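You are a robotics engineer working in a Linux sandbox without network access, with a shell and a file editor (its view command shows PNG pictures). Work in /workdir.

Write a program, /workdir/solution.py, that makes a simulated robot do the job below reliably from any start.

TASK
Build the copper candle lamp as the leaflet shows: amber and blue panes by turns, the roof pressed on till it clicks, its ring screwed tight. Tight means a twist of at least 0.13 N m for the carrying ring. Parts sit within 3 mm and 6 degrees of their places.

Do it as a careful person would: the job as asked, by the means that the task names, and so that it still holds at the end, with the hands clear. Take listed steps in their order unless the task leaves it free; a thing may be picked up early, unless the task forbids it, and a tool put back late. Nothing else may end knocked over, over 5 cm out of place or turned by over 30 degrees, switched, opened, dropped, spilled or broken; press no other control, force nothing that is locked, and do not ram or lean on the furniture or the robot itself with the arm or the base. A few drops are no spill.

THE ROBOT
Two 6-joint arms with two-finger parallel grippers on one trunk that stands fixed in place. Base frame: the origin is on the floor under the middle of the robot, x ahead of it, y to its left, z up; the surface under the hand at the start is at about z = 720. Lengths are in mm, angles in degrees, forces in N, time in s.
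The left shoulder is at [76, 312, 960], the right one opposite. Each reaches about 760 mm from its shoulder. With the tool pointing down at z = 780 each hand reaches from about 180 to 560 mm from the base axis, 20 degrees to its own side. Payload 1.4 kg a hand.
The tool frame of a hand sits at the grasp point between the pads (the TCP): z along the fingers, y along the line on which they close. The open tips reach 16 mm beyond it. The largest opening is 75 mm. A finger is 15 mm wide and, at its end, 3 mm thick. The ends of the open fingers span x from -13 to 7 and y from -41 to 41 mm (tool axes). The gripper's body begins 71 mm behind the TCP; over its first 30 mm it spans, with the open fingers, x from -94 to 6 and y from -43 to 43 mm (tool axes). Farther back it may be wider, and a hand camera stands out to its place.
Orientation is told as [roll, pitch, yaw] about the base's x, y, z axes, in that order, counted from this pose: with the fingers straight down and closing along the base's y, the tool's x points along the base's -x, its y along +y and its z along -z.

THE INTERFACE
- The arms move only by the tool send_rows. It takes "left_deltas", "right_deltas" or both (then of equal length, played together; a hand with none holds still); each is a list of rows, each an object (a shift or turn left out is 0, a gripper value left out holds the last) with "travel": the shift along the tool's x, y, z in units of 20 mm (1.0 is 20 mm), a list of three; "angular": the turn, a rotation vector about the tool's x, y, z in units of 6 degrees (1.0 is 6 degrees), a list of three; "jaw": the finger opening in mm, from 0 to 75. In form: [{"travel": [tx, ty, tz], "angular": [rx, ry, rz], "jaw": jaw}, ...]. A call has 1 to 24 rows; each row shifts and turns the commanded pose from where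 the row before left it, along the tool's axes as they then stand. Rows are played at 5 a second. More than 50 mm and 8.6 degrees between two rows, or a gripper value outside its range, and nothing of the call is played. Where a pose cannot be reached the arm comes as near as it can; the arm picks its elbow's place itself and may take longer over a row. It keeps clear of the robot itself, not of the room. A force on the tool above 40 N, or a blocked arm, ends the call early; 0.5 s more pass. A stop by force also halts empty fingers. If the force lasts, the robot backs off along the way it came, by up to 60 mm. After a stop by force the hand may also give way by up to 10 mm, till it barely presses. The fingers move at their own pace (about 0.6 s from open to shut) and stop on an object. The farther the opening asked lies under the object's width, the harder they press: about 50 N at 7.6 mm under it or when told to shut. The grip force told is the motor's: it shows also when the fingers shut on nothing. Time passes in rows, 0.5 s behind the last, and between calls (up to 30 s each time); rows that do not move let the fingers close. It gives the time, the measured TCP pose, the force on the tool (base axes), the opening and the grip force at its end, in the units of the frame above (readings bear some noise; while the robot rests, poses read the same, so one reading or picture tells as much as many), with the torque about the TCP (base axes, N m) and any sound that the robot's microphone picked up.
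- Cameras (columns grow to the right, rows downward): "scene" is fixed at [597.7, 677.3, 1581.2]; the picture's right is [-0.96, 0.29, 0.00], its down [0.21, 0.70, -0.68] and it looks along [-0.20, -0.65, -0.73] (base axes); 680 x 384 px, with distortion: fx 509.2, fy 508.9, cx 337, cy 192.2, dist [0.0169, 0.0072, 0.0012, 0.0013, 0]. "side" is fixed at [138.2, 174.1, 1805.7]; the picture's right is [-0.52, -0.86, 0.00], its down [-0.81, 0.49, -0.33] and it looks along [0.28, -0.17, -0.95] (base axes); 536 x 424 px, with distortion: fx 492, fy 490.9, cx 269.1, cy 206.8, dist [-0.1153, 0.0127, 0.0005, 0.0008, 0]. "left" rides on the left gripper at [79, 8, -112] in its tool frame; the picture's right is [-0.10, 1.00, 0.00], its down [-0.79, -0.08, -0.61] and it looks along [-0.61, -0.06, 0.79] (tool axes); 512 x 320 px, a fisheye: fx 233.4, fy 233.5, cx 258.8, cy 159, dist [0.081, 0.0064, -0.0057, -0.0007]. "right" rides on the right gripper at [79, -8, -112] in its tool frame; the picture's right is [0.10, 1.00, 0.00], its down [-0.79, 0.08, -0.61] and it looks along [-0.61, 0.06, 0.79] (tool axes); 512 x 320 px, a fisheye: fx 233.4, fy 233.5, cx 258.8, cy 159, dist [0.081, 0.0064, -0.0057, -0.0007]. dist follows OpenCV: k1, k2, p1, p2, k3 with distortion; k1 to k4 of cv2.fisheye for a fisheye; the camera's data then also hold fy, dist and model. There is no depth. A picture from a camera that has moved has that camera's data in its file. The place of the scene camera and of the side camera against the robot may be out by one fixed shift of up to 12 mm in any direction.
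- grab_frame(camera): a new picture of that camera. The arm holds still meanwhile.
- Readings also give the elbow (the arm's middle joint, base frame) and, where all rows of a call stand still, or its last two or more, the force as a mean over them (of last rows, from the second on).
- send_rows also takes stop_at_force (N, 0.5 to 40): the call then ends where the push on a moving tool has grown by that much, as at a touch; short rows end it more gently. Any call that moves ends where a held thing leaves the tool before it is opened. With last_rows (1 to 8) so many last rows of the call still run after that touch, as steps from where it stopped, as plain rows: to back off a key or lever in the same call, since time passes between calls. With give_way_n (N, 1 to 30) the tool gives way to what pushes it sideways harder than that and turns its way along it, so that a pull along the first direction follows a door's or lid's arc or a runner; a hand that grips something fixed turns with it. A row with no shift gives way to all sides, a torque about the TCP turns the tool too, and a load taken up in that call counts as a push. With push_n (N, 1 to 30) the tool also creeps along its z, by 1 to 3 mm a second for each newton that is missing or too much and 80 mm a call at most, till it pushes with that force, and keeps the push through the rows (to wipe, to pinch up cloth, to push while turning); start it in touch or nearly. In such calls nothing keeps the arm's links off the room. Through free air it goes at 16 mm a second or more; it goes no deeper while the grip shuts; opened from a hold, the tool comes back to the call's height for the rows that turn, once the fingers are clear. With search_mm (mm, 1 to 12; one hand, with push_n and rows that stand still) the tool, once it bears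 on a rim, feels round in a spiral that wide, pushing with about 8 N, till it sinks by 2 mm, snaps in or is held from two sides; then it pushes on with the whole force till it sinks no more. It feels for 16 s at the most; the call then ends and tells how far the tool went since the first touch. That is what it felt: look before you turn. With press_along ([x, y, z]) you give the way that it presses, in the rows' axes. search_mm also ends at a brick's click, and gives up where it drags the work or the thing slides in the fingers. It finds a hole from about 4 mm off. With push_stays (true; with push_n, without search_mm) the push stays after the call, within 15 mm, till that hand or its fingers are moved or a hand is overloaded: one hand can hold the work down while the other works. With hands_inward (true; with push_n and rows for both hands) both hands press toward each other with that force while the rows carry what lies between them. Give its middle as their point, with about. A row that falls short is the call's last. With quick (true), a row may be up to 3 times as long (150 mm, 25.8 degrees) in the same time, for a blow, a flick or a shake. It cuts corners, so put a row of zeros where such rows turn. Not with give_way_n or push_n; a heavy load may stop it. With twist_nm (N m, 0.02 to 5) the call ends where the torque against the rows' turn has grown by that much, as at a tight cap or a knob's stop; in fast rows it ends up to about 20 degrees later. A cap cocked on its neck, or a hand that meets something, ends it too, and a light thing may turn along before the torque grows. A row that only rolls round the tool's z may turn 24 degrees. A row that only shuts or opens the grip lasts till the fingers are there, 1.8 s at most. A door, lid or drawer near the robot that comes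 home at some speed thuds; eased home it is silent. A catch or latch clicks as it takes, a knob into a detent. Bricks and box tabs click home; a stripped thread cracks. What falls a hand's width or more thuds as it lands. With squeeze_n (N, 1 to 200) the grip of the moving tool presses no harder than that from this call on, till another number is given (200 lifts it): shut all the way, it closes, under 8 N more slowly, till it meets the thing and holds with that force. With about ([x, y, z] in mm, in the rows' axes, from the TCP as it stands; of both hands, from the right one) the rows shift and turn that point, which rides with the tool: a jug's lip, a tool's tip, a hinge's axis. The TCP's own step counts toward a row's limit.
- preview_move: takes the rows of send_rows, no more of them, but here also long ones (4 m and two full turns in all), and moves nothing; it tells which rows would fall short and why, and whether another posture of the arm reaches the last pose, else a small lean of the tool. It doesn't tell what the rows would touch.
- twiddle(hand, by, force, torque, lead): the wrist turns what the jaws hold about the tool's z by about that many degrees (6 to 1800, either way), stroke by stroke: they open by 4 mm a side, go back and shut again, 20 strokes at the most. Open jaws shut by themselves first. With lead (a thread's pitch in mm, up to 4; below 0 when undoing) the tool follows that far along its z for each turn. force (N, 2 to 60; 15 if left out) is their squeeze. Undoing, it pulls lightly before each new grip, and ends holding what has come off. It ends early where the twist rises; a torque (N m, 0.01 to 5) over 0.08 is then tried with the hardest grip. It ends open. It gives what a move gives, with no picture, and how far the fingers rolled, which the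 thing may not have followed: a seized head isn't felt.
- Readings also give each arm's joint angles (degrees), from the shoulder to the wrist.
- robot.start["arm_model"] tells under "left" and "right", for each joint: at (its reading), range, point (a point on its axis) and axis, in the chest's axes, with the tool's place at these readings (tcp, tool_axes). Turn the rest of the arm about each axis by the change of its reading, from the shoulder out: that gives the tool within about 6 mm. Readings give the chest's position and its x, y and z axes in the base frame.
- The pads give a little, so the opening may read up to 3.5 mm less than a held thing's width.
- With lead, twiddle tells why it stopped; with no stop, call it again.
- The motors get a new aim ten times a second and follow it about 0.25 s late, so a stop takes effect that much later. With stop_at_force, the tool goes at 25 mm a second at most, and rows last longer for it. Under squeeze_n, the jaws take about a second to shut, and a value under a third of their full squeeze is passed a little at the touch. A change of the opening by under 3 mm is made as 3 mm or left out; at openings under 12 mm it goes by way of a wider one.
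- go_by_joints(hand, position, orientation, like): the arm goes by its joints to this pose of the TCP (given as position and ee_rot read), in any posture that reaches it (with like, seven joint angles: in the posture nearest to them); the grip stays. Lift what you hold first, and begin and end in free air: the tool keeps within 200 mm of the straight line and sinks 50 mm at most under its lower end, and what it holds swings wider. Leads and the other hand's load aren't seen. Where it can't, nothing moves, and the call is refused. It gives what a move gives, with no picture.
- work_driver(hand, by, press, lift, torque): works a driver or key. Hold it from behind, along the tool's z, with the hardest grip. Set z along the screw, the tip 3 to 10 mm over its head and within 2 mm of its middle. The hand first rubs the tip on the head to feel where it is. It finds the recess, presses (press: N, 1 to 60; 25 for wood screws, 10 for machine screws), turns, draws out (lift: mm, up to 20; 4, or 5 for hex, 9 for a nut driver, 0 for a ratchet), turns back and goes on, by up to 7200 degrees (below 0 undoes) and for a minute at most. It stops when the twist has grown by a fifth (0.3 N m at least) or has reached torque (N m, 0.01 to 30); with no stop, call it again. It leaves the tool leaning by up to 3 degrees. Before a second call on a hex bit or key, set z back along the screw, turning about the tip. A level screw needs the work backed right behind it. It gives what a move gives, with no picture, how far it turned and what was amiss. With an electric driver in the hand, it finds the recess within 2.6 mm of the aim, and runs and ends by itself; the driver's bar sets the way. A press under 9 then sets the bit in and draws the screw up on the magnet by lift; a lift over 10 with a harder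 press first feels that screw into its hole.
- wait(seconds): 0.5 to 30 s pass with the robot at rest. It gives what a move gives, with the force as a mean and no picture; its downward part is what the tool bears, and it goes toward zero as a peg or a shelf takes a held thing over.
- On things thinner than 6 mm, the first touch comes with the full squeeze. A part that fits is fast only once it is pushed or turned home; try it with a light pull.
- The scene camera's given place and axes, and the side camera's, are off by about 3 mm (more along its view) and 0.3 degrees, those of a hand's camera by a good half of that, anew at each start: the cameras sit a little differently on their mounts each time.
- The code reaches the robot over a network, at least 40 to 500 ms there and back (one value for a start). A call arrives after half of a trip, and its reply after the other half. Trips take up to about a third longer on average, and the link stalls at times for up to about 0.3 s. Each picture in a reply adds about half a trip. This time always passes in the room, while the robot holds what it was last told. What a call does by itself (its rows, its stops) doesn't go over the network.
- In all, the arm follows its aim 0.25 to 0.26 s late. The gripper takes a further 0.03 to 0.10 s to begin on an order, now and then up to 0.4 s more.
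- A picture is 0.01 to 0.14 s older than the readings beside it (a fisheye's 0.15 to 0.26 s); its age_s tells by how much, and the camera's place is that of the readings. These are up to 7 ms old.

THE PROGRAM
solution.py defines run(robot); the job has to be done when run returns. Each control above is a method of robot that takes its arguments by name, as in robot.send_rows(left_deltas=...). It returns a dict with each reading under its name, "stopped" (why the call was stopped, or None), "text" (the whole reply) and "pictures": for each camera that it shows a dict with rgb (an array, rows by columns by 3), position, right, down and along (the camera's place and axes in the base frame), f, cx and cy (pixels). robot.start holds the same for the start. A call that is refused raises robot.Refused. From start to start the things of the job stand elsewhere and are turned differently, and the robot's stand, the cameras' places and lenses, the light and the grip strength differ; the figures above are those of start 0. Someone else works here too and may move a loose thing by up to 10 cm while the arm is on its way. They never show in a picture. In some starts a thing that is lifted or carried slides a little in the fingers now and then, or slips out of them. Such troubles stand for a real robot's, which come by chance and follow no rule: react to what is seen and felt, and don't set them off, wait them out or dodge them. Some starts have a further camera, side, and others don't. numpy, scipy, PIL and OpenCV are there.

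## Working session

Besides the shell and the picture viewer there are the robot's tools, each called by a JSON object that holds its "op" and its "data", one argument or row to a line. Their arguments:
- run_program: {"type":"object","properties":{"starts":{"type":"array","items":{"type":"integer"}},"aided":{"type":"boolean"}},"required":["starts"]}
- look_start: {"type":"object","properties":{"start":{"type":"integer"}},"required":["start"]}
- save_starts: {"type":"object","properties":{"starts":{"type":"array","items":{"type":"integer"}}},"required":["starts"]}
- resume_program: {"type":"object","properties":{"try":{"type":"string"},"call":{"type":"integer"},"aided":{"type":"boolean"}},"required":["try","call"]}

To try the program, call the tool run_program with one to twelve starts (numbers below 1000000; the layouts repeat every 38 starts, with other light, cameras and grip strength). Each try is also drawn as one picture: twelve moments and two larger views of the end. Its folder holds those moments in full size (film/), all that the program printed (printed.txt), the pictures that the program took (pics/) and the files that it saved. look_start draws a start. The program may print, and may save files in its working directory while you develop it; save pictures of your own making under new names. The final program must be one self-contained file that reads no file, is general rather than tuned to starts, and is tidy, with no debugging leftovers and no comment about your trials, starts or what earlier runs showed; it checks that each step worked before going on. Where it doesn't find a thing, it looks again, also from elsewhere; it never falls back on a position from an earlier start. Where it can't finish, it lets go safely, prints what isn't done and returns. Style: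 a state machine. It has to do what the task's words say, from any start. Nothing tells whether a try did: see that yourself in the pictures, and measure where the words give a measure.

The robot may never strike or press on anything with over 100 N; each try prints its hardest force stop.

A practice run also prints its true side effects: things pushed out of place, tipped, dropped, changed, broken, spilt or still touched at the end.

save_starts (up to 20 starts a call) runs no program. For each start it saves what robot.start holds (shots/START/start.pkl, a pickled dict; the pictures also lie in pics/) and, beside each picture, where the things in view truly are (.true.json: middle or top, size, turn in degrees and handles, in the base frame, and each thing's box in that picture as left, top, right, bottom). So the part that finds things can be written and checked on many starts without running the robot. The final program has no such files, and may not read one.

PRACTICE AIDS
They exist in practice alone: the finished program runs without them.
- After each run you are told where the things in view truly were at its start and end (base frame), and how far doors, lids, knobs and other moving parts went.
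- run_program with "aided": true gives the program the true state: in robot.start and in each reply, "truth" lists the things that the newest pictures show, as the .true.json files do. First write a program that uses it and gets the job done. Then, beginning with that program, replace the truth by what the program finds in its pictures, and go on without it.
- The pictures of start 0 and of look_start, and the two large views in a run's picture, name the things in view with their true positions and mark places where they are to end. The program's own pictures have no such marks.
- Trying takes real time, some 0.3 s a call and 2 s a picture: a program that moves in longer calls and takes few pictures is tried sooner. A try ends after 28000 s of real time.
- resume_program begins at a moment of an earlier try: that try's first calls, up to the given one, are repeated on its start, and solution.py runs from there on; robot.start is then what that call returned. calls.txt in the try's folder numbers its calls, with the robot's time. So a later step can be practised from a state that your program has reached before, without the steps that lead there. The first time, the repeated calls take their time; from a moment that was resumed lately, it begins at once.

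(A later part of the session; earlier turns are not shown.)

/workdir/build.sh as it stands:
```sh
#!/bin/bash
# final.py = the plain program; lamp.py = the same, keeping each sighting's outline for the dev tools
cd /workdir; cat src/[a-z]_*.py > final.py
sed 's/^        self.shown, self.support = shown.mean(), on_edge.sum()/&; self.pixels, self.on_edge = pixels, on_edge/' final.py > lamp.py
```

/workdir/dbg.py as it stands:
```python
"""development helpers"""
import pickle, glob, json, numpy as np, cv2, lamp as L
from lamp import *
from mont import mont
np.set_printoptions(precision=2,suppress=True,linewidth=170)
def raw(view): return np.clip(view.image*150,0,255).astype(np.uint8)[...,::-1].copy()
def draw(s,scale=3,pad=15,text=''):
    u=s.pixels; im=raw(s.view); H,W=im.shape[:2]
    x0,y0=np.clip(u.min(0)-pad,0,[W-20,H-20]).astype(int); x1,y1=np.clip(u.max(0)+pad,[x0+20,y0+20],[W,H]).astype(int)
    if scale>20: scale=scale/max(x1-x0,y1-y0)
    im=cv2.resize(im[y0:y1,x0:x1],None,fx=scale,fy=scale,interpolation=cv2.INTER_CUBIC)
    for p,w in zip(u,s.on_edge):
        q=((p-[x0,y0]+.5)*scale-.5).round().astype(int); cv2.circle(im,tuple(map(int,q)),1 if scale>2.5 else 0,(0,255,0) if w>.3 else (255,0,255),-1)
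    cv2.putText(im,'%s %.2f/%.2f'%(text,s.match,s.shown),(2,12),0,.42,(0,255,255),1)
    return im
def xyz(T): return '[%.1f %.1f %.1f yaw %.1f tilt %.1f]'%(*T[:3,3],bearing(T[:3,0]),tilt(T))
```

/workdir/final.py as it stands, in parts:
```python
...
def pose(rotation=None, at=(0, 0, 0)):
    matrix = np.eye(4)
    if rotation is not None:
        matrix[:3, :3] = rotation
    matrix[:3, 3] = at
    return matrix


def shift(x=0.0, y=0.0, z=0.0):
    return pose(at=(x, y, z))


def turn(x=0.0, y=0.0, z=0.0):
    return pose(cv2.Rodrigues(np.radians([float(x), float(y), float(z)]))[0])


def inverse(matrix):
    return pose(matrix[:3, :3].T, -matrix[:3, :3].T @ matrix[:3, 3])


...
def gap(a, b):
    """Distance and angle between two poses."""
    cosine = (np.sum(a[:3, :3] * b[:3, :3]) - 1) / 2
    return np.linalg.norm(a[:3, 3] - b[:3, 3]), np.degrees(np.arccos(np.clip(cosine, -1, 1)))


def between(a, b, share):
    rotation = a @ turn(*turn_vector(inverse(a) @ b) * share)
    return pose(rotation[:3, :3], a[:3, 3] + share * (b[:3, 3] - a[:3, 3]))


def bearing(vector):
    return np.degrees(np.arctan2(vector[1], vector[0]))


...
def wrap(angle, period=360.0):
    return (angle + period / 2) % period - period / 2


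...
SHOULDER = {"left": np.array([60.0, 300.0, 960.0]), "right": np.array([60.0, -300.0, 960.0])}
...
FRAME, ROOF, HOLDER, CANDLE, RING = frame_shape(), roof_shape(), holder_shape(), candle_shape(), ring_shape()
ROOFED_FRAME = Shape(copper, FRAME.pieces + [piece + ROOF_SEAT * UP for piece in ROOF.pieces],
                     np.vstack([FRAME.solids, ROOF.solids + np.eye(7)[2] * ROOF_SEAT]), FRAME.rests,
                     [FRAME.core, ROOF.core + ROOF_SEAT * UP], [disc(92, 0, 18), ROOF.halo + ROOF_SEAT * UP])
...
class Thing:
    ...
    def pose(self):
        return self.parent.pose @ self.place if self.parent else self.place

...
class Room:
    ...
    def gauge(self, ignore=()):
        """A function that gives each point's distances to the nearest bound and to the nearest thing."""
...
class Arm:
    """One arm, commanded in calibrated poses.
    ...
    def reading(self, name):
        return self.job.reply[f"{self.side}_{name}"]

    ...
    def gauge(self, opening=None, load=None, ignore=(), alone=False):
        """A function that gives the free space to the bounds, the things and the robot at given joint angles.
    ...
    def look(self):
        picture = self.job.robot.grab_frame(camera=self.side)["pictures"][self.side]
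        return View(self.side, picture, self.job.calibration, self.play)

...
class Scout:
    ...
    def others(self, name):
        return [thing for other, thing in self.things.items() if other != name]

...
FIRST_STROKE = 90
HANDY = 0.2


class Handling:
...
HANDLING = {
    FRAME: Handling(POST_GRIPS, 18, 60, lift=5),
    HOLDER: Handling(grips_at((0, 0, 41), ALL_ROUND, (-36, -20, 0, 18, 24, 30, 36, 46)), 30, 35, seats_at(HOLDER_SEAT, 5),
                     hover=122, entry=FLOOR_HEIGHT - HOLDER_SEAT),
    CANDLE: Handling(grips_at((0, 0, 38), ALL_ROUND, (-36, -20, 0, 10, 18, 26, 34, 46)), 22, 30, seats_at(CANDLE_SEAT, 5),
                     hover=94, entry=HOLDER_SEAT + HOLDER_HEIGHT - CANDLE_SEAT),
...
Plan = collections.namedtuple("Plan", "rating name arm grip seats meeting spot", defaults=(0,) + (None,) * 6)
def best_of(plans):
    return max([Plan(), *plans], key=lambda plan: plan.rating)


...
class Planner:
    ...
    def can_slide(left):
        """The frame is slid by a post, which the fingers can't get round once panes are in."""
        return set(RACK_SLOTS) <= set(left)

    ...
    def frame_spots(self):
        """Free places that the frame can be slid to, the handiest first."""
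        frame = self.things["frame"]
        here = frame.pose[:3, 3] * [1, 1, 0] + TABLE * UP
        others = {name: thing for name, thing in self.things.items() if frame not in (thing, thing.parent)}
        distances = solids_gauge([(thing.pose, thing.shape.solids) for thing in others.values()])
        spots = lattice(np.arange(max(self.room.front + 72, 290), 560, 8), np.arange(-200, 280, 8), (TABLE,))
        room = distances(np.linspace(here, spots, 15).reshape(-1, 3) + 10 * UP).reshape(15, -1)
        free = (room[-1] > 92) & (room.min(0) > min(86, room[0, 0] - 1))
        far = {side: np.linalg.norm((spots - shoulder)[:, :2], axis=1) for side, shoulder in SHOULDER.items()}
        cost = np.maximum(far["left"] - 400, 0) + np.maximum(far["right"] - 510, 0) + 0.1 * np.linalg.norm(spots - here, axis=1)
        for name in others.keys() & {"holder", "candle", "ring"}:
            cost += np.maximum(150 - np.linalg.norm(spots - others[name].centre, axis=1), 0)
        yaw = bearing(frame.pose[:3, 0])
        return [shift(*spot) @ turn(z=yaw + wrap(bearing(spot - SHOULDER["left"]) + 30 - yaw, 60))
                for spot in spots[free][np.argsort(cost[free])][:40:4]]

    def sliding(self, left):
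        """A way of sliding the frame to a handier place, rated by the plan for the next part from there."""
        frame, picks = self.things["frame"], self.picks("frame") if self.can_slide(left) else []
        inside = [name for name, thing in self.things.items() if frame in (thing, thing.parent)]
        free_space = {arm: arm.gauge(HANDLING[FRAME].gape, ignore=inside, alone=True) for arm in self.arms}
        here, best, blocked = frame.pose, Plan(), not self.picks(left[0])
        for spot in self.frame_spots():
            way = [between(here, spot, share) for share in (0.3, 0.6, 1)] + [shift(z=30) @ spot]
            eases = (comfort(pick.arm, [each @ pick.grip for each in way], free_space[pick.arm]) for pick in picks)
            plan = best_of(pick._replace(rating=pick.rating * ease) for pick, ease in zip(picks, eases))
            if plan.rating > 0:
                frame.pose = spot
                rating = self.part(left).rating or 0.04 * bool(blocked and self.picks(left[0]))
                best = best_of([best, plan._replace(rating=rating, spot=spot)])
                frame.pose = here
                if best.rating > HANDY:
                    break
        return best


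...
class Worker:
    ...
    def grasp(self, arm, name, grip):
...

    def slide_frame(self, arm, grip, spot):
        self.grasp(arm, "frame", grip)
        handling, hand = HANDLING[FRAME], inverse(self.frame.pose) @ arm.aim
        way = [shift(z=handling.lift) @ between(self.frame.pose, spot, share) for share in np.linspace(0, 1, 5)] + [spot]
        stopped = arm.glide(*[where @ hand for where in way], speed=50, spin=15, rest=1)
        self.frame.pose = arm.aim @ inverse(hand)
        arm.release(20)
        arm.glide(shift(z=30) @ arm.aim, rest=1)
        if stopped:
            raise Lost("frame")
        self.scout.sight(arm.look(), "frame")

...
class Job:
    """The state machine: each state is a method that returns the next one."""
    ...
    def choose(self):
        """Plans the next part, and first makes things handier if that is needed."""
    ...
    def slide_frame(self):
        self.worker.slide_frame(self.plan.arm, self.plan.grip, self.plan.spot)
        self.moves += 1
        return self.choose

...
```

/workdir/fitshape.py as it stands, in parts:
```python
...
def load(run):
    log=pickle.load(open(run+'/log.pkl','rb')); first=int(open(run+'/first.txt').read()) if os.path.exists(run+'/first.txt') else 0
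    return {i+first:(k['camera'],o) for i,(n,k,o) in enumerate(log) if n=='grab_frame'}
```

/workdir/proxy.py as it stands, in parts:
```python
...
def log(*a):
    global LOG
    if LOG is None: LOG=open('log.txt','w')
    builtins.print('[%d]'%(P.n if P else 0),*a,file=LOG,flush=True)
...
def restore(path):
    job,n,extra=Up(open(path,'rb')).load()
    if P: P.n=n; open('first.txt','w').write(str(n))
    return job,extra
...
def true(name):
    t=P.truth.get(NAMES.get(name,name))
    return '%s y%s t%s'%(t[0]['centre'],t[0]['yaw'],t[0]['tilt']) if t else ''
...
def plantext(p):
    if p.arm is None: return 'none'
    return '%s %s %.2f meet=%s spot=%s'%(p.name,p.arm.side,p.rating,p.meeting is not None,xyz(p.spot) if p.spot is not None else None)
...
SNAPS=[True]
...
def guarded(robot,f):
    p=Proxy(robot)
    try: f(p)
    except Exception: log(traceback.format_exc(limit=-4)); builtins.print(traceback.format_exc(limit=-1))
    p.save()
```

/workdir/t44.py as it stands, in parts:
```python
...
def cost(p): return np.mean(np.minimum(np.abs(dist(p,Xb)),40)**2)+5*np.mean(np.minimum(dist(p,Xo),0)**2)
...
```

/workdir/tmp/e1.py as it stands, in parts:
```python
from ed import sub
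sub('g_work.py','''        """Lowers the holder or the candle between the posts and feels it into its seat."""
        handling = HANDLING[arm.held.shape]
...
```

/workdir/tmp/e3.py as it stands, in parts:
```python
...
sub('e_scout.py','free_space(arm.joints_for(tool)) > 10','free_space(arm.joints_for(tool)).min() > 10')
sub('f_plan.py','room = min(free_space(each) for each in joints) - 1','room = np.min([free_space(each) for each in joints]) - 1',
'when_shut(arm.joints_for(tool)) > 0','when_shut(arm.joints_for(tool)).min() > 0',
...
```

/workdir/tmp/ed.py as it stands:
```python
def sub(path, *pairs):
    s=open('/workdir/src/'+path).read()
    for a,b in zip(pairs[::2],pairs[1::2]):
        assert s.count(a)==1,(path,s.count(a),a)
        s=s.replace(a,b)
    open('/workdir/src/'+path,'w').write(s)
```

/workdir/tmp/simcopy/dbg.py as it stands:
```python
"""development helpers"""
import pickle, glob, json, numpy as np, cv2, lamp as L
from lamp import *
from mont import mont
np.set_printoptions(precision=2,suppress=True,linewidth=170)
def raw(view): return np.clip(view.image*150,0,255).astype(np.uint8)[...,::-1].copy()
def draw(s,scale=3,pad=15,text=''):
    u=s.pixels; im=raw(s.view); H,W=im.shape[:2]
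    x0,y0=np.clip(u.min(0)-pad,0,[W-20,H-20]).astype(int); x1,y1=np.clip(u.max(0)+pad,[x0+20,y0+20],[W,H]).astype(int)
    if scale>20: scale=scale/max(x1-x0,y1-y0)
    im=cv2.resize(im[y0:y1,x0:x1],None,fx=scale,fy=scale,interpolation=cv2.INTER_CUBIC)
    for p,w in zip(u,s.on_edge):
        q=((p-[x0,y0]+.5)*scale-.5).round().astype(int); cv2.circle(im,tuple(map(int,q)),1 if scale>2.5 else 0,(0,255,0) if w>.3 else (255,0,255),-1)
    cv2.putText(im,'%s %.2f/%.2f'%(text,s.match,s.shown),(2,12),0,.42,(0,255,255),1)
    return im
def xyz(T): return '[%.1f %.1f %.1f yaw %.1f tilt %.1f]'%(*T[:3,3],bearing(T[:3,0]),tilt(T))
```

```bash
cd /workdir/tmp && python - <<'E'
from ed import sub
sub('f_plan.py','''        for name in others.keys() & {"holder", "candle", "ring"}:
            cost += np.maximum(150 - np.linalg.norm(spots - others[name].centre, axis=1), 0)
        yaw = bearing(frame.pose[:3, 0])
        return [shift(*spot) @ turn(z=yaw + wrap(bearing(spot - SHOULDER["left"]) + 30 - yaw, 60))
                for spot in spots[free][np.argsort(cost[free])][:40:4]]
''','''        keep_off = 150 if frame.shape is FRAME else 200
        for name in others.keys() & {"holder", "candle", "ring"}:
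            cost += np.maximum(keep_off - np.linalg.norm(spots - others[name].centre, axis=1), 0)
        yaw = bearing(frame.pose[:3, 0])
        places = [shift(*spot) @ turn(z=yaw + wrap(bearing(spot - SHOULDER["left"]) + 30 - yaw, 60))
                  for spot in spots[free][np.argsort(cost[free])][:60]]
        return [where for where in places if sum(gap(where, frame.pose)) > SHORTEST_SLIDE][:40:4]
''','''        """A way of sliding the frame to a handier place, rated by the plan for the next part from there."""
        frame, picks = self.things["frame"], self.picks("frame") if self.can_slide(left) else []
''','''        """A way of sliding the frame to a handier place, rated by the plan for the next part from there.

        The roofed lamp is moved, by its knob, only if it stands in the way of taking the ring.
        """
        frame, taking = self.things["frame"], best_of(self.picks(left[0])).rating
        picks = self.picks("frame") if self.can_slide(left) or (left == ["ring"] and taking < HANDY / 2) else []
''','''        free_space = {arm: arm.gauge(HANDLING[FRAME].gape, ignore=inside, alone=True) for arm in self.arms}
        here, best, blocked = frame.pose, Plan(), not self.picks(left[0])
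''','''        free_space = {arm: arm.gauge(HANDLING[frame.shape].gape, ignore=inside, alone=True) for arm in self.arms}
        here, best = frame.pose, Plan()
''','''0.04 * bool(blocked and self.picks(left[0]))''','''0.04 * bool(not taking and self.picks(left[0]))''',
'''HANDY = 0.2
''','''HANDY = 0.2
SHORTEST_SLIDE = 15
''')
E
cd /workdir && ./build.sh; awk 'length>132' final.py; python tmp/unused.py; cat > tmp/t146b.py <<'E'
import sys,time; sys.path.insert(0,'/workdir')
from proxy import *
for tag in ('choose44','choose103','choose117','choose131','choose442'):
    job,_=restore(f'runs/063_start146/snap_{tag}.pkl'); job.moves=0; t=time.time()
    SNAPS[0]=False
    st=job.choose()
    builtins.print(tag,xyz(job.things['frame'].pose),st.__name__,plantext(job.plan),'%.1fs'%(time.time()-t))
E
python tmp/t146b.py; rm -f log.txt; cat sim3.py; cat sim1.py | head -80
```

```text
unused ['_']
choose44 [519.3 21.9 720.0 yaw 26.3 tilt 0.0] slide_frame frame left 0.46 meet=False spot=[460.0 -32.0 720.0 yaw 50.3 tilt 0.0] 1.7s
choose103 [463.7 -23.8 718.7 yaw 50.4 tilt 0.1] slide_frame frame right 0.35 meet=False spot=[460.0 16.0 720.0 yaw 54.6 tilt 0.0] 12.8s
choose117 [458.1 9.1 720.7 yaw 56.9 tilt 0.2] slide_frame frame right 0.38 meet=False spot=[468.0 40.0 720.0 yaw 57.5 tilt 0.0] 21.1s
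choose131 [455.6 12.4 721.2 yaw 54.7 tilt 0.1] slide_frame frame right 0.37 meet=False spot=[468.0 32.0 720.0 yaw 56.7 tilt 0.0] 17.5s
choose442 [453.6 8.4 720.6 yaw 52.9 tilt 0.2] slide_frame frame left 0.49 meet=False spot=[460.0 32.0 720.0 yaw 56.2 tilt 0.0] 4.0s
"""one thing displaced anywhere on the true table just before it is fetched; only that part is played"""
from sim1 import *
import copy, io, os
patch()
Scout.sight_across=staticmethod(lambda *a: None); Scout.sight_cup=lambda *a: None; Scout.look_over=lambda *a: None
class Pk(pickle.Pickler):
    def persistent_id(s,o):
        if isinstance(o,Shape):
            for k,v in {**SHAPES,'roofed':ROOFED_FRAME}.items():
                if v is o: return k
class Up(pickle.Unpickler):
    def persistent_load(s,k): return {**SHAPES,'roofed':ROOFED_FRAME}[k]
def snaps(n):
    path=f'/workdir/tmp/sim3_{n}.pkl'
    if os.path.exists(path): return pickle.load(open(path,'rb'))
    f=Fake(n); j=Job(f); T,front,err=truth_things(n); S={}
    for a in j.arms.values(): a.park()
    for k,v in T.items(): j.things[k]=Thing(SHAPES[k],v)
    j.things.update({p:Thing(SHAPES[p],s,j.things['rack']) for p,s in RACK_SLOTS.items()})
    j.room.front=front; j.room.top=TABLE; [j.room.add(k,v) for k,v in list(j.things.items())]
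    j.surveyed=True; state=j.choose; L.print=lambda *a: None
    while state and j.left:
        if state==j.choose and j.left[0] not in S:
            b=io.BytesIO(); Pk(b).dump(j); S[j.left[0]]=b.getvalue()
            if j.left[0]=='ring': break
        state=state()
    pickle.dump(S,open(path,'wb')); return S
def bounds(n):
    D=layout(n); p=np.min([t['centre'][:2] for t in D['button peg']],0) if 'button peg' in D else np.array([430,490])
    lf=D['candle lamp leaflet'][0]['centre'] if 'candle lamp leaflet' in D else (p[0]+320,p[1]-470,0)
    return p[0]-129,p[1]-959,p[1]-60,lf
def displace(j,rng,name,n):
    front,wall,left,lf=bounds(n); th=j.things[name]
    ign=[k for k,t in j.things.items() if th in (t,t.parent)]
    d=solids_gauge([(t.pose,t.shape.solids) for k,t in j.things.items() if k not in ign])
    for _ in range(300):
        a=rng.uniform(0,2*np.pi); m=rng.uniform(45,100)*np.array([np.cos(a),np.sin(a),0]); T=shift(*m)@th.pose
        pts=apply(T,th.shape.hull); pts[:,2]=TABLE+8; c=apply(T,th.shape.centre)
        inleaf=((pts[:,0]>lf[0]-105)&(abs(pts[:,1]-lf[1])<220)).any()
        if d(pts).min()>15 and d(c[None]*[1,1,0]+[0,0,TABLE+8])[0]>15 and pts[:,0].min()>front+5 and not inleaf and pts[:,1].min()>wall+15 and pts[:,1].max()<left-15:
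            return T
def trial(n,S,name,seed):
    key={'frame':'holder','rack':'amber pane 1'}.get(name,name)
    j=Up(io.BytesIO(S[key])).load(); rng=np.random.default_rng(seed*1000+n); T=displace(j,rng,name,n)
    if T is None: return
    front,wall,left,lf=bounds(n); out=[]; near=[999]
    j.things[name].pose=T; c=j.things[name].centre
    Scout.mounted=lambda *a: False; Scout.views_round=lambda *a,**k: iter(()); Scout.find=lambda s,nm,v,cs: s.things[nm].pose
    j.scout.search(name); L.print=lambda *a: out.append(' '.join(map(str,a))[9:40])
    def follow(a,path,**k):
        for q in path[::2]+path[-1:]:
            p,r=a.spheres(q,a.reading('opening')); near[0]=min(near[0],(p[:,1]-r)[p[:,0]>170].min(initial=999)-wall)
        return FOLLOW(a,path,**k)
    Arm.follow=follow
    count=len(j.left); j.survey=lambda: j.choose; done=[]
    last={'frame':count-3,'rack':count-6}.get(name,count-1)
    def progress():
        Job.note_progress(j)
        if len(j.left)<=last: raise StopIteration
    j.note_progress=progress
    try: j.run()
    except StopIteration: done=[1]
    return bool(done),name,n,seed,c[:2].round().astype(int).tolist(),'wall %d near %d'%(wall,near[0]),'bounds %d %d'%(j.room.right,j.room.back),sorted(set(out))
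FOLLOW=Arm.follow
if __name__=='__main__':
    k=int(sys.argv[1]); names=sys.argv[2].split(','); seeds=range(int(sys.argv[3]),int(sys.argv[4]))
    for n in range(k,38,2):
        S=snaps(n)
        for name in names:
            for seed in seeds:
                t=time.time(); r=trial(n,S,name,seed)
                if r: builtins.print(*r,'%.0fs'%(time.time()-t),flush=True)
"""whole job on a kinematic stand-in with perfect sight: tests plans and routes offline"""
import sys,time,builtins
from dbg import *
from sim0 import Fake
from lay import layout
class Refused(Exception): pass
Fake.Refused=Refused
Fake.wait=lambda s,seconds: dict(s.o)
def truth_things(n):
    D=layout(n); T={}
    def std(name):
        t=D[name][0]; return shift(*t['centre'][:2],TABLE)@turn(z=t['yaw'])
    T['frame']=std('copper frame'); T['roof']=std('copper roof'); T['holder']=std('candle holder'); T['candle']=std('short candle')
    t=D['carrying ring'][0]
    if t['tilt']>45:
        r=turn(z=t['yaw'])@RING.rests[0][0]; T['ring']=shift(*(np.array(t['centre'])-apply(r,RING.centre))[:2],TABLE)@r
    else: T['ring']=std('carrying ring')
    P={c:np.array([t['centre'][:2] for t in D[c+' pane']]) for c in ('amber','blue')}
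    mid=np.vstack(list(P.values())).mean(0); best=None
    for yaw in (90,-90):
        R=shift(*mid,TABLE)@turn(z=D['blue pane'][0]['yaw']+yaw)
        e=sum(np.linalg.norm(P[k.split()[0]]-(R@s)[:2,3],axis=1).min() for k,s in RACK_SLOTS.items())
        if best is None or e<best[0]: best=(e,R)
    T['rack']=best[1]
    front=np.min([t['centre'][:2] for t in D['button peg']],0)[0]-129 if 'button peg' in D else 300
    return T,front,best[0]
def patch():
    Arm.look=lambda a: None
    Scout.sight=lambda s,v,name,turned=0,again=False: None
    Scout.sight_held=lambda *a,**k: type('S',(),{'match':1})
    Scout.shows_seated=staticmethod(lambda *a,**k: True)
    def ros(s,v,guess,turned=0):
        p=inverse(s.things['frame'].pose)@guess; return shift(z=min(p[2,3],197))@turn(z=bearing(p[:3,0]))
    Scout.ring_on_stud=ros
    def close_on(a,h): a.jaws(h.width); return True
    Arm.close_on=close_on
    def press(a,force,rows=2,**k):
        h=HANDLING[a.held.shape]; z=(inverse(a.job.things['frame'].pose)@a.held.pose)[2,3]
        a.glide(shift(z=h.seats[0][2,3]+1-z)@a.aim)
    Arm.press=press
    pr=Worker.press_roof
    def press_roof(w,arm,grip): w.sounds.add(CLICK); L.print('press%s%.0f'%(arm.side[0].upper(),180-tilt(grip))); pr(w,arm,grip)
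    Worker.press_roof=press_roof
    tr=Worker.turn_ring
    def turn_ring(w,arm,h,angle):
        tr(w,arm,h,angle); w.total=getattr(w,'total',0)+angle; return w.total>1000,w.total>1100
    Worker.turn_ring=turn_ring
def play(n,move=None,seed=0):
    f=Fake(n); j=Job(f); T,front,err=truth_things(n); out=[]
    rng=np.random.default_rng(seed)
    def survey(s=None):
        for a in j.arms.values(): a.park()
        for k,v in T.items(): j.things[k]=Thing(SHAPES[k],v)
        j.things.update({p:Thing(SHAPES[p],s,j.things['rack']) for p,s in RACK_SLOTS.items()})
        j.room.front=front; j.room.top=TABLE; [j.room.add(k,v) for k,v in list(j.things.items())]
        if move: move(j,rng)
    j.scout.survey=survey
    L.print=lambda *a: out.append('!'+' '.join(map(str,a)))
    for nm in ('slide_frame','move_part','pick','screw'):
        def wrapper(nm=nm,g=getattr(j,nm)):
            p=j.plan
            if nm=='screw': j.n=getattr(j,'n',0)+1
            else: out.append('%s%s%s%.2f%s'%({'pick':'','slide_frame':'SLIDE:','move_part':'MOVE:'}[nm],p.name[0]+p.name[-1],p.arm.side[0].upper(),p.rating,'*' if p.meeting else ''))
            return g()
        setattr(j,nm,wrapper)
    t=time.time(); j.run()
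    builtins.print(n,'err%.0f'%err if err>12 else '',' '.join(out),'strokes',getattr(j,'n',0),'rows',f.rows,'%.0fs'%(time.time()-t),flush=True)
    return j
if __name__=='__main__':
    patch()
    for n in (map(int,sys.argv[1:]) if sys.argv[1:] else range(38)): play(n)
```

```bash
cd /workdir && echo "063_start146/snap_choose442.pkl" > resume.txt && cp dev_resume.py solution.py
```

```text
(no output)
```

{"op": "resume_program", "data": {
  "try": "063_start146",
  "call": 442,
  "aided": true
}}

```text
start 146: the program ran to its end; ended at 1100 s after 281 calls; force stops 0; side effects: none; picture: runs/064_start146/film.png
truly, at the start (base frame, mm): copper frame middle [452.0, -39.0, 780.0], turned -89.0 degrees; candle holder middle [349.0, -200.0, 743.0], turned -2.0 degrees; short candle middle [385.0, 88.0, 750.0], turned -62.0 degrees; amber pane middle [432.0, 265.0, 777.0], turned -95.0 degrees; blue pane middle [424.0, 179.0, 777.0], turned -95.0 degrees; amber pane middle [474.0, 174.0, 777.0], turned -95.0 degrees; blue pane middle [482.0, 260.0, 777.0], turned -95.0 degrees; amber pane middle [532.0, 255.0, 777.0], turned -95.0 degrees; blue pane middle [524.0, 170.0, 777.0], turned -95.0 degrees; copper roof middle [504.0, -225.0, 765.0], turned -82.0 degrees; carrying ring middle [309.0, -22.0, 728.0], turned 87.0 degrees; pane rack middle [478.0, 217.0, 732.0], turned -95.0 degrees; button peg middle [390.0, 490.0, 748.0], turned 180.0 degrees; cedar rail middle [495.0, 490.0, 801.0], turned -90.0 degrees; button peg middle [440.0, 490.0, 748.0], turned 180.0 degrees; rail rack middle [475.0, 490.0, 733.0], turned -90.0 degrees
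truly, at the end (base frame, mm): copper frame middle [464.0, 13.0, 780.0], turned -86.0 degrees; short candle middle [464.0, 14.0, 791.0], turned -110.0 degrees; amber pane middle [441.0, -35.0, 789.0], turned 155.0 degrees; blue pane middle [495.0, -31.0, 789.0], turned -145.0 degrees; amber pane middle [433.0, 58.0, 789.0], turned -146.0 degrees; blue pane middle [410.0, 9.0, 789.0], turned -85.0 degrees; amber pane middle [518.0, 18.0, 789.0], turned -86.0 degrees; blue pane middle [487.0, 62.0, 789.0], turned 155.0 degrees; copper roof middle [464.0, 13.0, 877.0], turned -26.0 degrees; carrying ring middle [464.0, 13.0, 940.0], turned 144.0 degrees; button peg middle [390.0, 490.0, 748.0], turned 180.0 degrees; cedar rail middle [495.0, 490.0, 801.0], turned -90.0 degrees; button peg middle [440.0, 490.0, 748.0], turned 180.0 degrees; cedar rail middle [555.0, 490.0, 801.0], turned -90.0 degrees; rail rack middle [475.0, 490.0, 733.0], turned -90.0 degrees; pane rack middle [478.0, 217.0, 732.0], turned -95.0 degrees
```

```bash
cd /workdir && cp tmp/final_062.py solution.py; sed -n 1,24p runs/064_start146/log.txt | cut -c1-200; grep -E "STATE|Setback|stroke|built|Not done" runs/064_start146/log.txt | grep -v "STATE screw" | cut -c1-210; python - <<'E'
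import pickle, numpy as np
L=pickle.load(open('runs/064_start146/log.pkl','rb'))
for i,(n,k,o) in enumerate(L[:18]):
    print(442+i,n,len(k.get('left_deltas',k.get('right_deltas',[]))),o.get('left_position'),o.get('left_force'),o.get('left_opening'),o.get('heard'),o.get('stopped'))
E
(nohup python sim1.py $(seq 0 2 37) > tmp/s1a.txt 2>&1 &) ; (nohup python sim1.py $(seq 1 2 37) > tmp/s1b.txt 2>&1 &)
```

```text
[442] STATE choose ['ring'] roof left 0.43 meet=False spot=None t=615
[442] STATE slide_frame ['ring'] frame left 0.49 meet=False spot=[460.0 32.0 720.0 yaw 56.2 tilt 0.0] t=615
[443]   jaws left 48 -> 46.8 N 0.1
[445]   see frame 0.86/0.70 [453.7 8.6 721.2 yaw 52.8 tilt 0.2] [457.0, 2.0, 780.0] y-68.0 t0
[447]   see frame 0.86/0.71 [453.3 8.1 720.6 yaw 52.6 tilt 0.2] [457.0, 2.0, 780.0] y-68.0 t0
[449]   see frame 0.87/0.65 [453.8 8.1 720.6 yaw 52.8 tilt 0.0] [457.0, 2.0, 780.0] y-68.0 t0
[451]   see frame 0.88/0.66 [453.5 8.3 720.5 yaw 52.9 tilt 0.1] [457.0, 2.0, 780.0] y-68.0 t0
[452]   jaws left 0 -> 26.9 N 56.7
[454]   jaws left 47 -> 47.3 N 1.6
[456]   see frame 0.14/0.62 [452.5 26.3 720.7 yaw 62.0 tilt 0.0] [457.0, 7.0, 780.0] y-68.0 t0
[456] Setback: the frame is not where it was
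[456] STATE recover ['ring'] frame left 0.49 meet=False spot=[460.0 32.0 720.0 yaw 56.2 tilt 0.0] t=632
[458]   jaws left 59 -> 59.0 N 0.0
[460]   jaws right 49 -> 49.0 N 0.0
[467] cand frame 3 [(0.44, 0.83, 453, 14, 0), (0.08, 0.23, 461, 17, 0), (0.06, 0.22, 444, 23, 0)]
[467] STATE choose ['ring'] frame left 0.49 meet=False spot=[460.0 32.0 720.0 yaw 56.2 tilt 0.0] t=652
[467] STATE slide_frame ['ring'] frame left 0.57 meet=False spot=[476.0 40.0 720.0 yaw 58.0 tilt 0.0] t=652
[469]   jaws left 48 -> 48.0 N 0.1
[471]   see frame 0.90/0.69 [454.4 15.0 721.2 yaw 53.5 tilt 0.2] [457.0, 7.0, 780.0] y-68.0 t0
[473]   see frame 0.82/0.68 [453.6 13.7 720.6 yaw 53.4 tilt 0.2] [457.0, 7.0, 780.0] y-68.0 t0
[475]   see frame 0.83/0.65 [453.8 12.8 720.5 yaw 53.3 tilt 0.1] [457.0, 7.0, 780.0] y-68.0 t0
[477]   see frame 0.84/0.63 [454.1 13.3 720.3 yaw 53.3 tilt 0.1] [457.0, 7.0, 780.0] y-68.0 t0
[478]   jaws left 0 -> 26.9 N 57.2
[480]   jaws left 47 -> 47.3 N 1.6
[442] STATE choose ['ring'] roof left 0.43 meet=False spot=None t=615
[442] STATE slide_frame ['ring'] frame left 0.49 meet=False spot=[460.0 32.0 720.0 yaw 56.2 tilt 0.0] t=615
[456] Setback: the frame is not where it was
[456] STATE recover ['ring'] frame left 0.49 meet=False spot=[460.0 32.0 720.0 yaw 56.2 tilt 0.0] t=632
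[467] STATE choose ['ring'] frame left 0.49 meet=False spot=[460.0 32.0 720.0 yaw 56.2 tilt 0.0] t=652
[467] STATE slide_frame ['ring'] frame left 0.57 meet=False spot=[476.0 40.0 720.0 yaw 58.0 tilt 0.0] t=652
[482] Setback: the frame is not where it was
[482] STATE recover ['ring'] frame left 0.57 meet=False spot=[476.0 40.0 720.0 yaw 58.0 tilt 0.0] t=677
[493] STATE choose ['ring'] frame left 0.57 meet=False spot=[476.0 40.0 720.0 yaw 58.0 tilt 0.0] t=696
[493] STATE pick ['ring'] ring right 0.39 meet=True spot=None t=696
[503] STATE hand_over ['ring'] ring right 0.39 meet=True spot=None t=709
[516] STATE put_in ['ring'] ring right 0.39 meet=True spot=None t=730
[562]   stroke left 90 tight (False, False) ring [0.0 0.0 197.0 yaw 39.6 tilt 0.0] frame [451.1 21.1 719.9 yaw 50.7 tilt 0.7] true [458.0, 12.0, 943.0] y88.0 t0 [458.0, 12.0, 780.0] y-70.0 t0
[562] STATE choose [] ring right 0.39 meet=True spot=None t=817
[569] Setback: the fingers did not close on the ring
[569] STATE recover [] ring right 0.39 meet=True spot=None t=831
[573] STATE choose [] ring right 0.39 meet=True spot=None t=836
[585]   stroke right 90 tight (False, False) ring [0.0 0.0 196.8 yaw -52.6 tilt 0.0] frame [455.0 19.6 720.7 yaw 51.0 tilt 0.1] true [458.0, 12.0, 943.0] y-1.0 t0 [458.0, 12.0, 780.0] y-70.0 t0
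[596]   stroke right 90 tight (False, False) ring [0.0 0.0 196.7 yaw -80.3 tilt 0.0] frame [454.5 20.7 720.9 yaw -8.7 tilt 0.1] true [458.0, 12.0, 943.0] y-90.0 t0 [458.0, 12.0, 780.0] y-70.0 t0
[607]   stroke right 105 tight (False, False) ring [0.0 0.0 196.6 yaw 174.6 tilt 0.0] frame [454.7 21.2 720.5 yaw -8.9 tilt 0.1] true [458.0, 12.0, 942.0] y166.0 t0 [458.0, 12.0, 780.0] y-70.0 t0
[618]   stroke right 75 tight (False, False) ring [0.0 0.0 196.5 yaw 102.7 tilt 0.0] frame [456.5 20.1 720.7 yaw -9.8 tilt 0.3] true [458.0, 12.0, 942.0] y91.0 t0 [458.0, 12.0, 780.0] y-70.0 t0
[629]   stroke right 105 tight (False, False) ring [0.0 0.0 196.0 yaw -7.6 tilt 0.0] frame [455.2 20.4 720.4 yaw -8.9 tilt 0.1] true [458.0, 12.0, 942.0] y-16.0 t0 [458.0, 12.0, 780.0] y-70.0 t0
[640]   stroke right 75 tight (False, False) ring [0.0 0.0 195.7 yaw -80.4 tilt 0.0] frame [454.7 20.8 721.3 yaw -8.9 tilt 0.1] true [458.0, 12.0, 942.0] y-91.0 t0 [458.0, 12.0, 780.0] y-70.0 t0
[651]   stroke right 105 tight (False, False) ring [0.0 0.0 195.6 yaw 172.1 tilt 0.0] frame [455.6 20.3 720.3 yaw -9.1 tilt 0.1] true [458.0, 12.0, 941.0] y164.0 t0 [458.0, 12.0, 780.0] y-70.0 t0
[662]   stroke right 75 tight (False, False) ring [0.0 0.0 195.1 yaw 99.8 tilt 0.0] frame [454.9 20.5 721.0 yaw -9.0 tilt 0.2] true [458.0, 12.0, 941.0] y89.0 t0 [458.0, 12.0, 780.0] y-70.0 t0
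[673]   stroke right 105 tight (False, False) ring [0.0 0.0 195.2 yaw -9.0 tilt 0.0] frame [454.9 21.1 720.3 yaw -8.9 tilt 0.1] true [458.0, 12.0, 941.0] y-17.0 t0 [458.0, 12.0, 780.0] y-70.0 t0
[684]   stroke right 75 tight (False, False) ring [0.0 0.0 194.5 yaw -21.6 tilt 0.0] frame [454.5 20.6 721.0 yaw -68.8 tilt 0.2] true [458.0, 12.0, 941.0] y-91.0 t0 [458.0, 12.0, 780.0] y-70.0 t0
[695]   stroke right 90 tight (False, False) ring [0.0 0.0 194.5 yaw -111.1 tilt 0.0] frame [454.7 20.8 720.9 yaw -69.1 tilt 0.1] true [458.0, 12.0, 940.0] y180.0 t0 [458.0, 12.0, 780.0] y-70.0 t0
[706]   stroke right 105 tight (True, False) ring [0.0 0.0 193.9 yaw -121.7 tilt 0.0] frame [455.0 19.3 720.4 yaw -68.9 tilt 0.1] true [458.0, 12.0, 940.0] y167.0 t0 [458.0, 12.0, 780.0] y-70.0 t0
[719]   stroke left 75 tight (True, np.True_) ring [0.0 0.0 194.4 yaw -129.3 tilt 0.0] frame [459.7 19.6 721.1 yaw -84.1 tilt 0.2] true [464.0, 13.0, 940.0] y144.0 t0 [464.0, 13.0, 780.0] y-86.0 t0
[719] STATE withdraw [] ring right 0.39 meet=True spot=None t=1091
[723] STATE report [] ring right 0.39 meet=True spot=None t=1100
[723] The lamp is built.
442 start 0 [454.6, -5.1, 957.3] [-4.4, 3.0, -2.1] 46.8 None None
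443 send_rows 1 [454.7, -5.2, 957.3] [-3.6, 2.8, -0.5] 46.8 None None
444 send_rows 3 [434.4, 14.9, 965.1] [2.4, -2.5, 1.3] 46.8 None None
445 grab_frame 0 None None None None None
446 send_rows 6 [445.3, 6.2, 936.4] [-1.2, 0.7, 1.0] 46.8 None None
447 grab_frame 0 None None None None None
448 send_rows 5 [449.3, -1.1, 914.6] [-2.9, 2.2, -0.7] 46.8 None None
449 grab_frame 0 None None None None None
450 send_rows 3 [450.9, -2.6, 916.1] [-2.9, 2.0, -1.1] 46.8 None None
451 grab_frame 0 None None None None None
452 send_rows 1 [451.4, -2.4, 916.7] [-2.2, 1.3, 0.4] 26.9 None None
453 send_rows 7 [455.7, 13.7, 919.5] [-1.6, -5.1, 5.9] 26.9 None None
454 send_rows 1 [456.6, 15.3, 917.6] [-4.6, -2.6, 0.0] 47.3 None None
455 send_rows 4 [460.8, 19.3, 946.0] [-2.5, 2.0, -1.1] 47.0 None None
456 grab_frame 0 None None None None None
457 wait 0 [460.9, 19.3, 946.0] [-1.4, 0.8, -1.3] 47.0 None None
458 send_rows 1 [460.6, 19.7, 946.2] [-4.2, 1.5, -0.6] 59.0 None None
459 send_rows 5 [459.3, 21.6, 986.1] [-2.3, 1.4, -1.8] 59.0 None None
```

View /workdir/runs/064_start146/film.png

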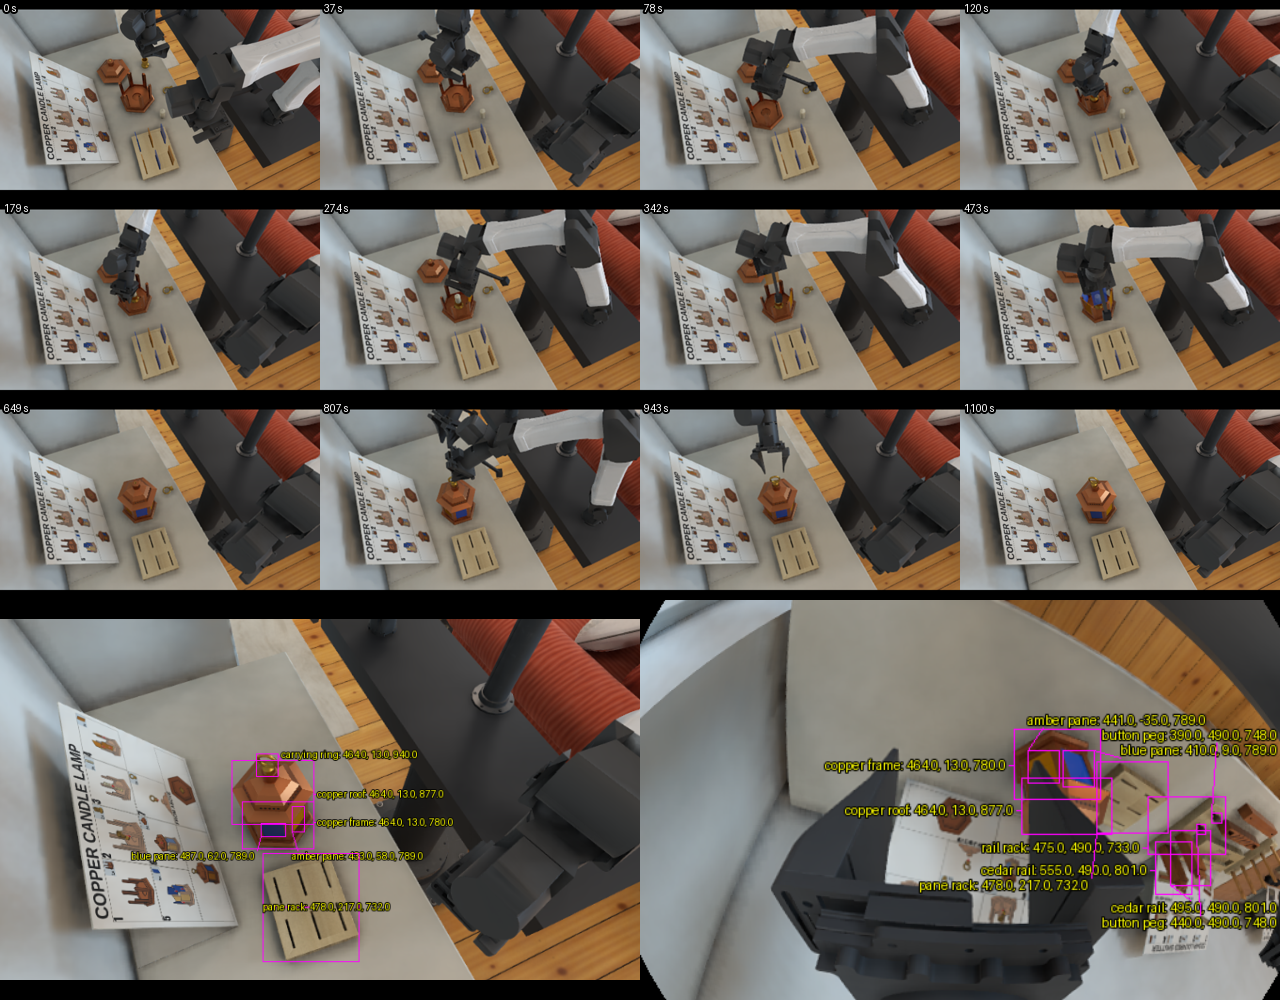

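```bash
cd /workdir/tmp && python - <<'E'
from ed import sub
sub('g_work.py','''    def slide_frame(self, arm, grip, spot):
        self.grasp(arm, "frame", grip)
        handling, hand = HANDLING[FRAME], inverse(self.frame.pose) @ arm.aim
        way = [shift(z=handling.lift) @ between(self.frame.pose, spot, share) for share in np.linspace(0, 1, 5)] + [spot]
''','''    def slide_frame(self, arm, grip, spot):
        """Slides the frame by a post; the roofed lamp would only tip that way, so it is lifted clear."""
        self.grasp(arm, "frame", grip)
        hand, lift = inverse(self.frame.pose) @ arm.aim, HANDLING[FRAME].lift if self.frame.shape is FRAME else 24
        way = [shift(z=lift) @ between(self.frame.pose, spot, share) for share in np.linspace(0, 1, 5)] + [spot]
''')
E
cd /workdir && ./build.sh; awk 'length>132' final.py; cat > dev_slide.py <<'E'
import sys; sys.path.insert(0,'/workdir')
from proxy import *
import dev_resume
g=Arm.follow
def follow(a,path,**k):
    if a.job.things['frame'].shape is ROOFED_FRAME and a.reading('grasp_force')>30 and not a.held:
        for i in range(0,len(path),3):
            r=g(a,path[i:i+3],**k) if SPLIT else None
            if SPLIT: a.look(); log('   carry',a.pose[:3,3].round(1),(a.pose-a.aim)[:3,3].round(1),a.reading('force'),true('frame'),true('roof'))
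        if SPLIT: return r
    return g(a,path,**k)
SPLIT=True
Arm.follow=follow
Job.pick=lambda j: j.withdraw
def run(robot): guarded(robot,dev_resume.main)
E
cp dev_slide.py solution.py
```

```text
(no output)
```

{"op": "resume_program", "data": {
  "try": "063_start146",
  "call": 442,
  "aided": true
}}

```text
start 146: the program ran to its end; ended at 953 s after 274 calls; force stops 0; side effects: none; picture: runs/065_start146/film.png
truly, at the start (base frame, mm): copper frame middle [452.0, -39.0, 780.0], turned -89.0 degrees; candle holder middle [349.0, -200.0, 743.0], turned -2.0 degrees; short candle middle [385.0, 88.0, 750.0], turned -62.0 degrees; amber pane middle [432.0, 265.0, 777.0], turned -95.0 degrees; blue pane middle [424.0, 179.0, 777.0], turned -95.0 degrees; amber pane middle [474.0, 174.0, 777.0], turned -95.0 degrees; blue pane middle [482.0, 260.0, 777.0], turned -95.0 degrees; amber pane middle [532.0, 255.0, 777.0], turned -95.0 degrees; blue pane middle [524.0, 170.0, 777.0], turned -95.0 degrees; copper roof middle [504.0, -225.0, 765.0], turned -82.0 degrees; carrying ring middle [309.0, -22.0, 728.0], turned 87.0 degrees; pane rack middle [478.0, 217.0, 732.0], turned -95.0 degrees; button peg middle [390.0, 490.0, 748.0], turned 180.0 degrees; cedar rail middle [495.0, 490.0, 801.0], turned -90.0 degrees; button peg middle [440.0, 490.0, 748.0], turned 180.0 degrees; rail rack middle [475.0, 490.0, 733.0], turned -90.0 degrees
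truly, at the end (base frame, mm): copper frame middle [459.0, 38.0, 780.0], turned -64.0 degrees; amber pane middle [455.0, -16.0, 789.0], turned 176.0 degrees; blue pane middle [410.0, 15.0, 789.0], turned -64.0 degrees; amber pane middle [507.0, 62.0, 789.0], turned -64.0 degrees; blue pane middle [463.0, 92.0, 789.0], turned 176.0 degrees; copper roof middle [459.0, 38.0, 877.0], turned -4.0 degrees; carrying ring middle [309.0, -22.0, 728.0], turned 87.0 degrees; button peg middle [390.0, 490.0, 748.0], turned 180.0 degrees; cedar rail middle [495.0, 490.0, 801.0], turned -90.0 degrees; button peg middle [440.0, 490.0, 748.0], turned 180.0 degrees; rail rack middle [475.0, 490.0, 733.0], turned -90.0 degrees; cedar rail middle [555.0, 490.0, 801.0], turned -90.0 degrees; pane rack middle [478.0, 217.0, 732.0], turned -95.0 degrees
```

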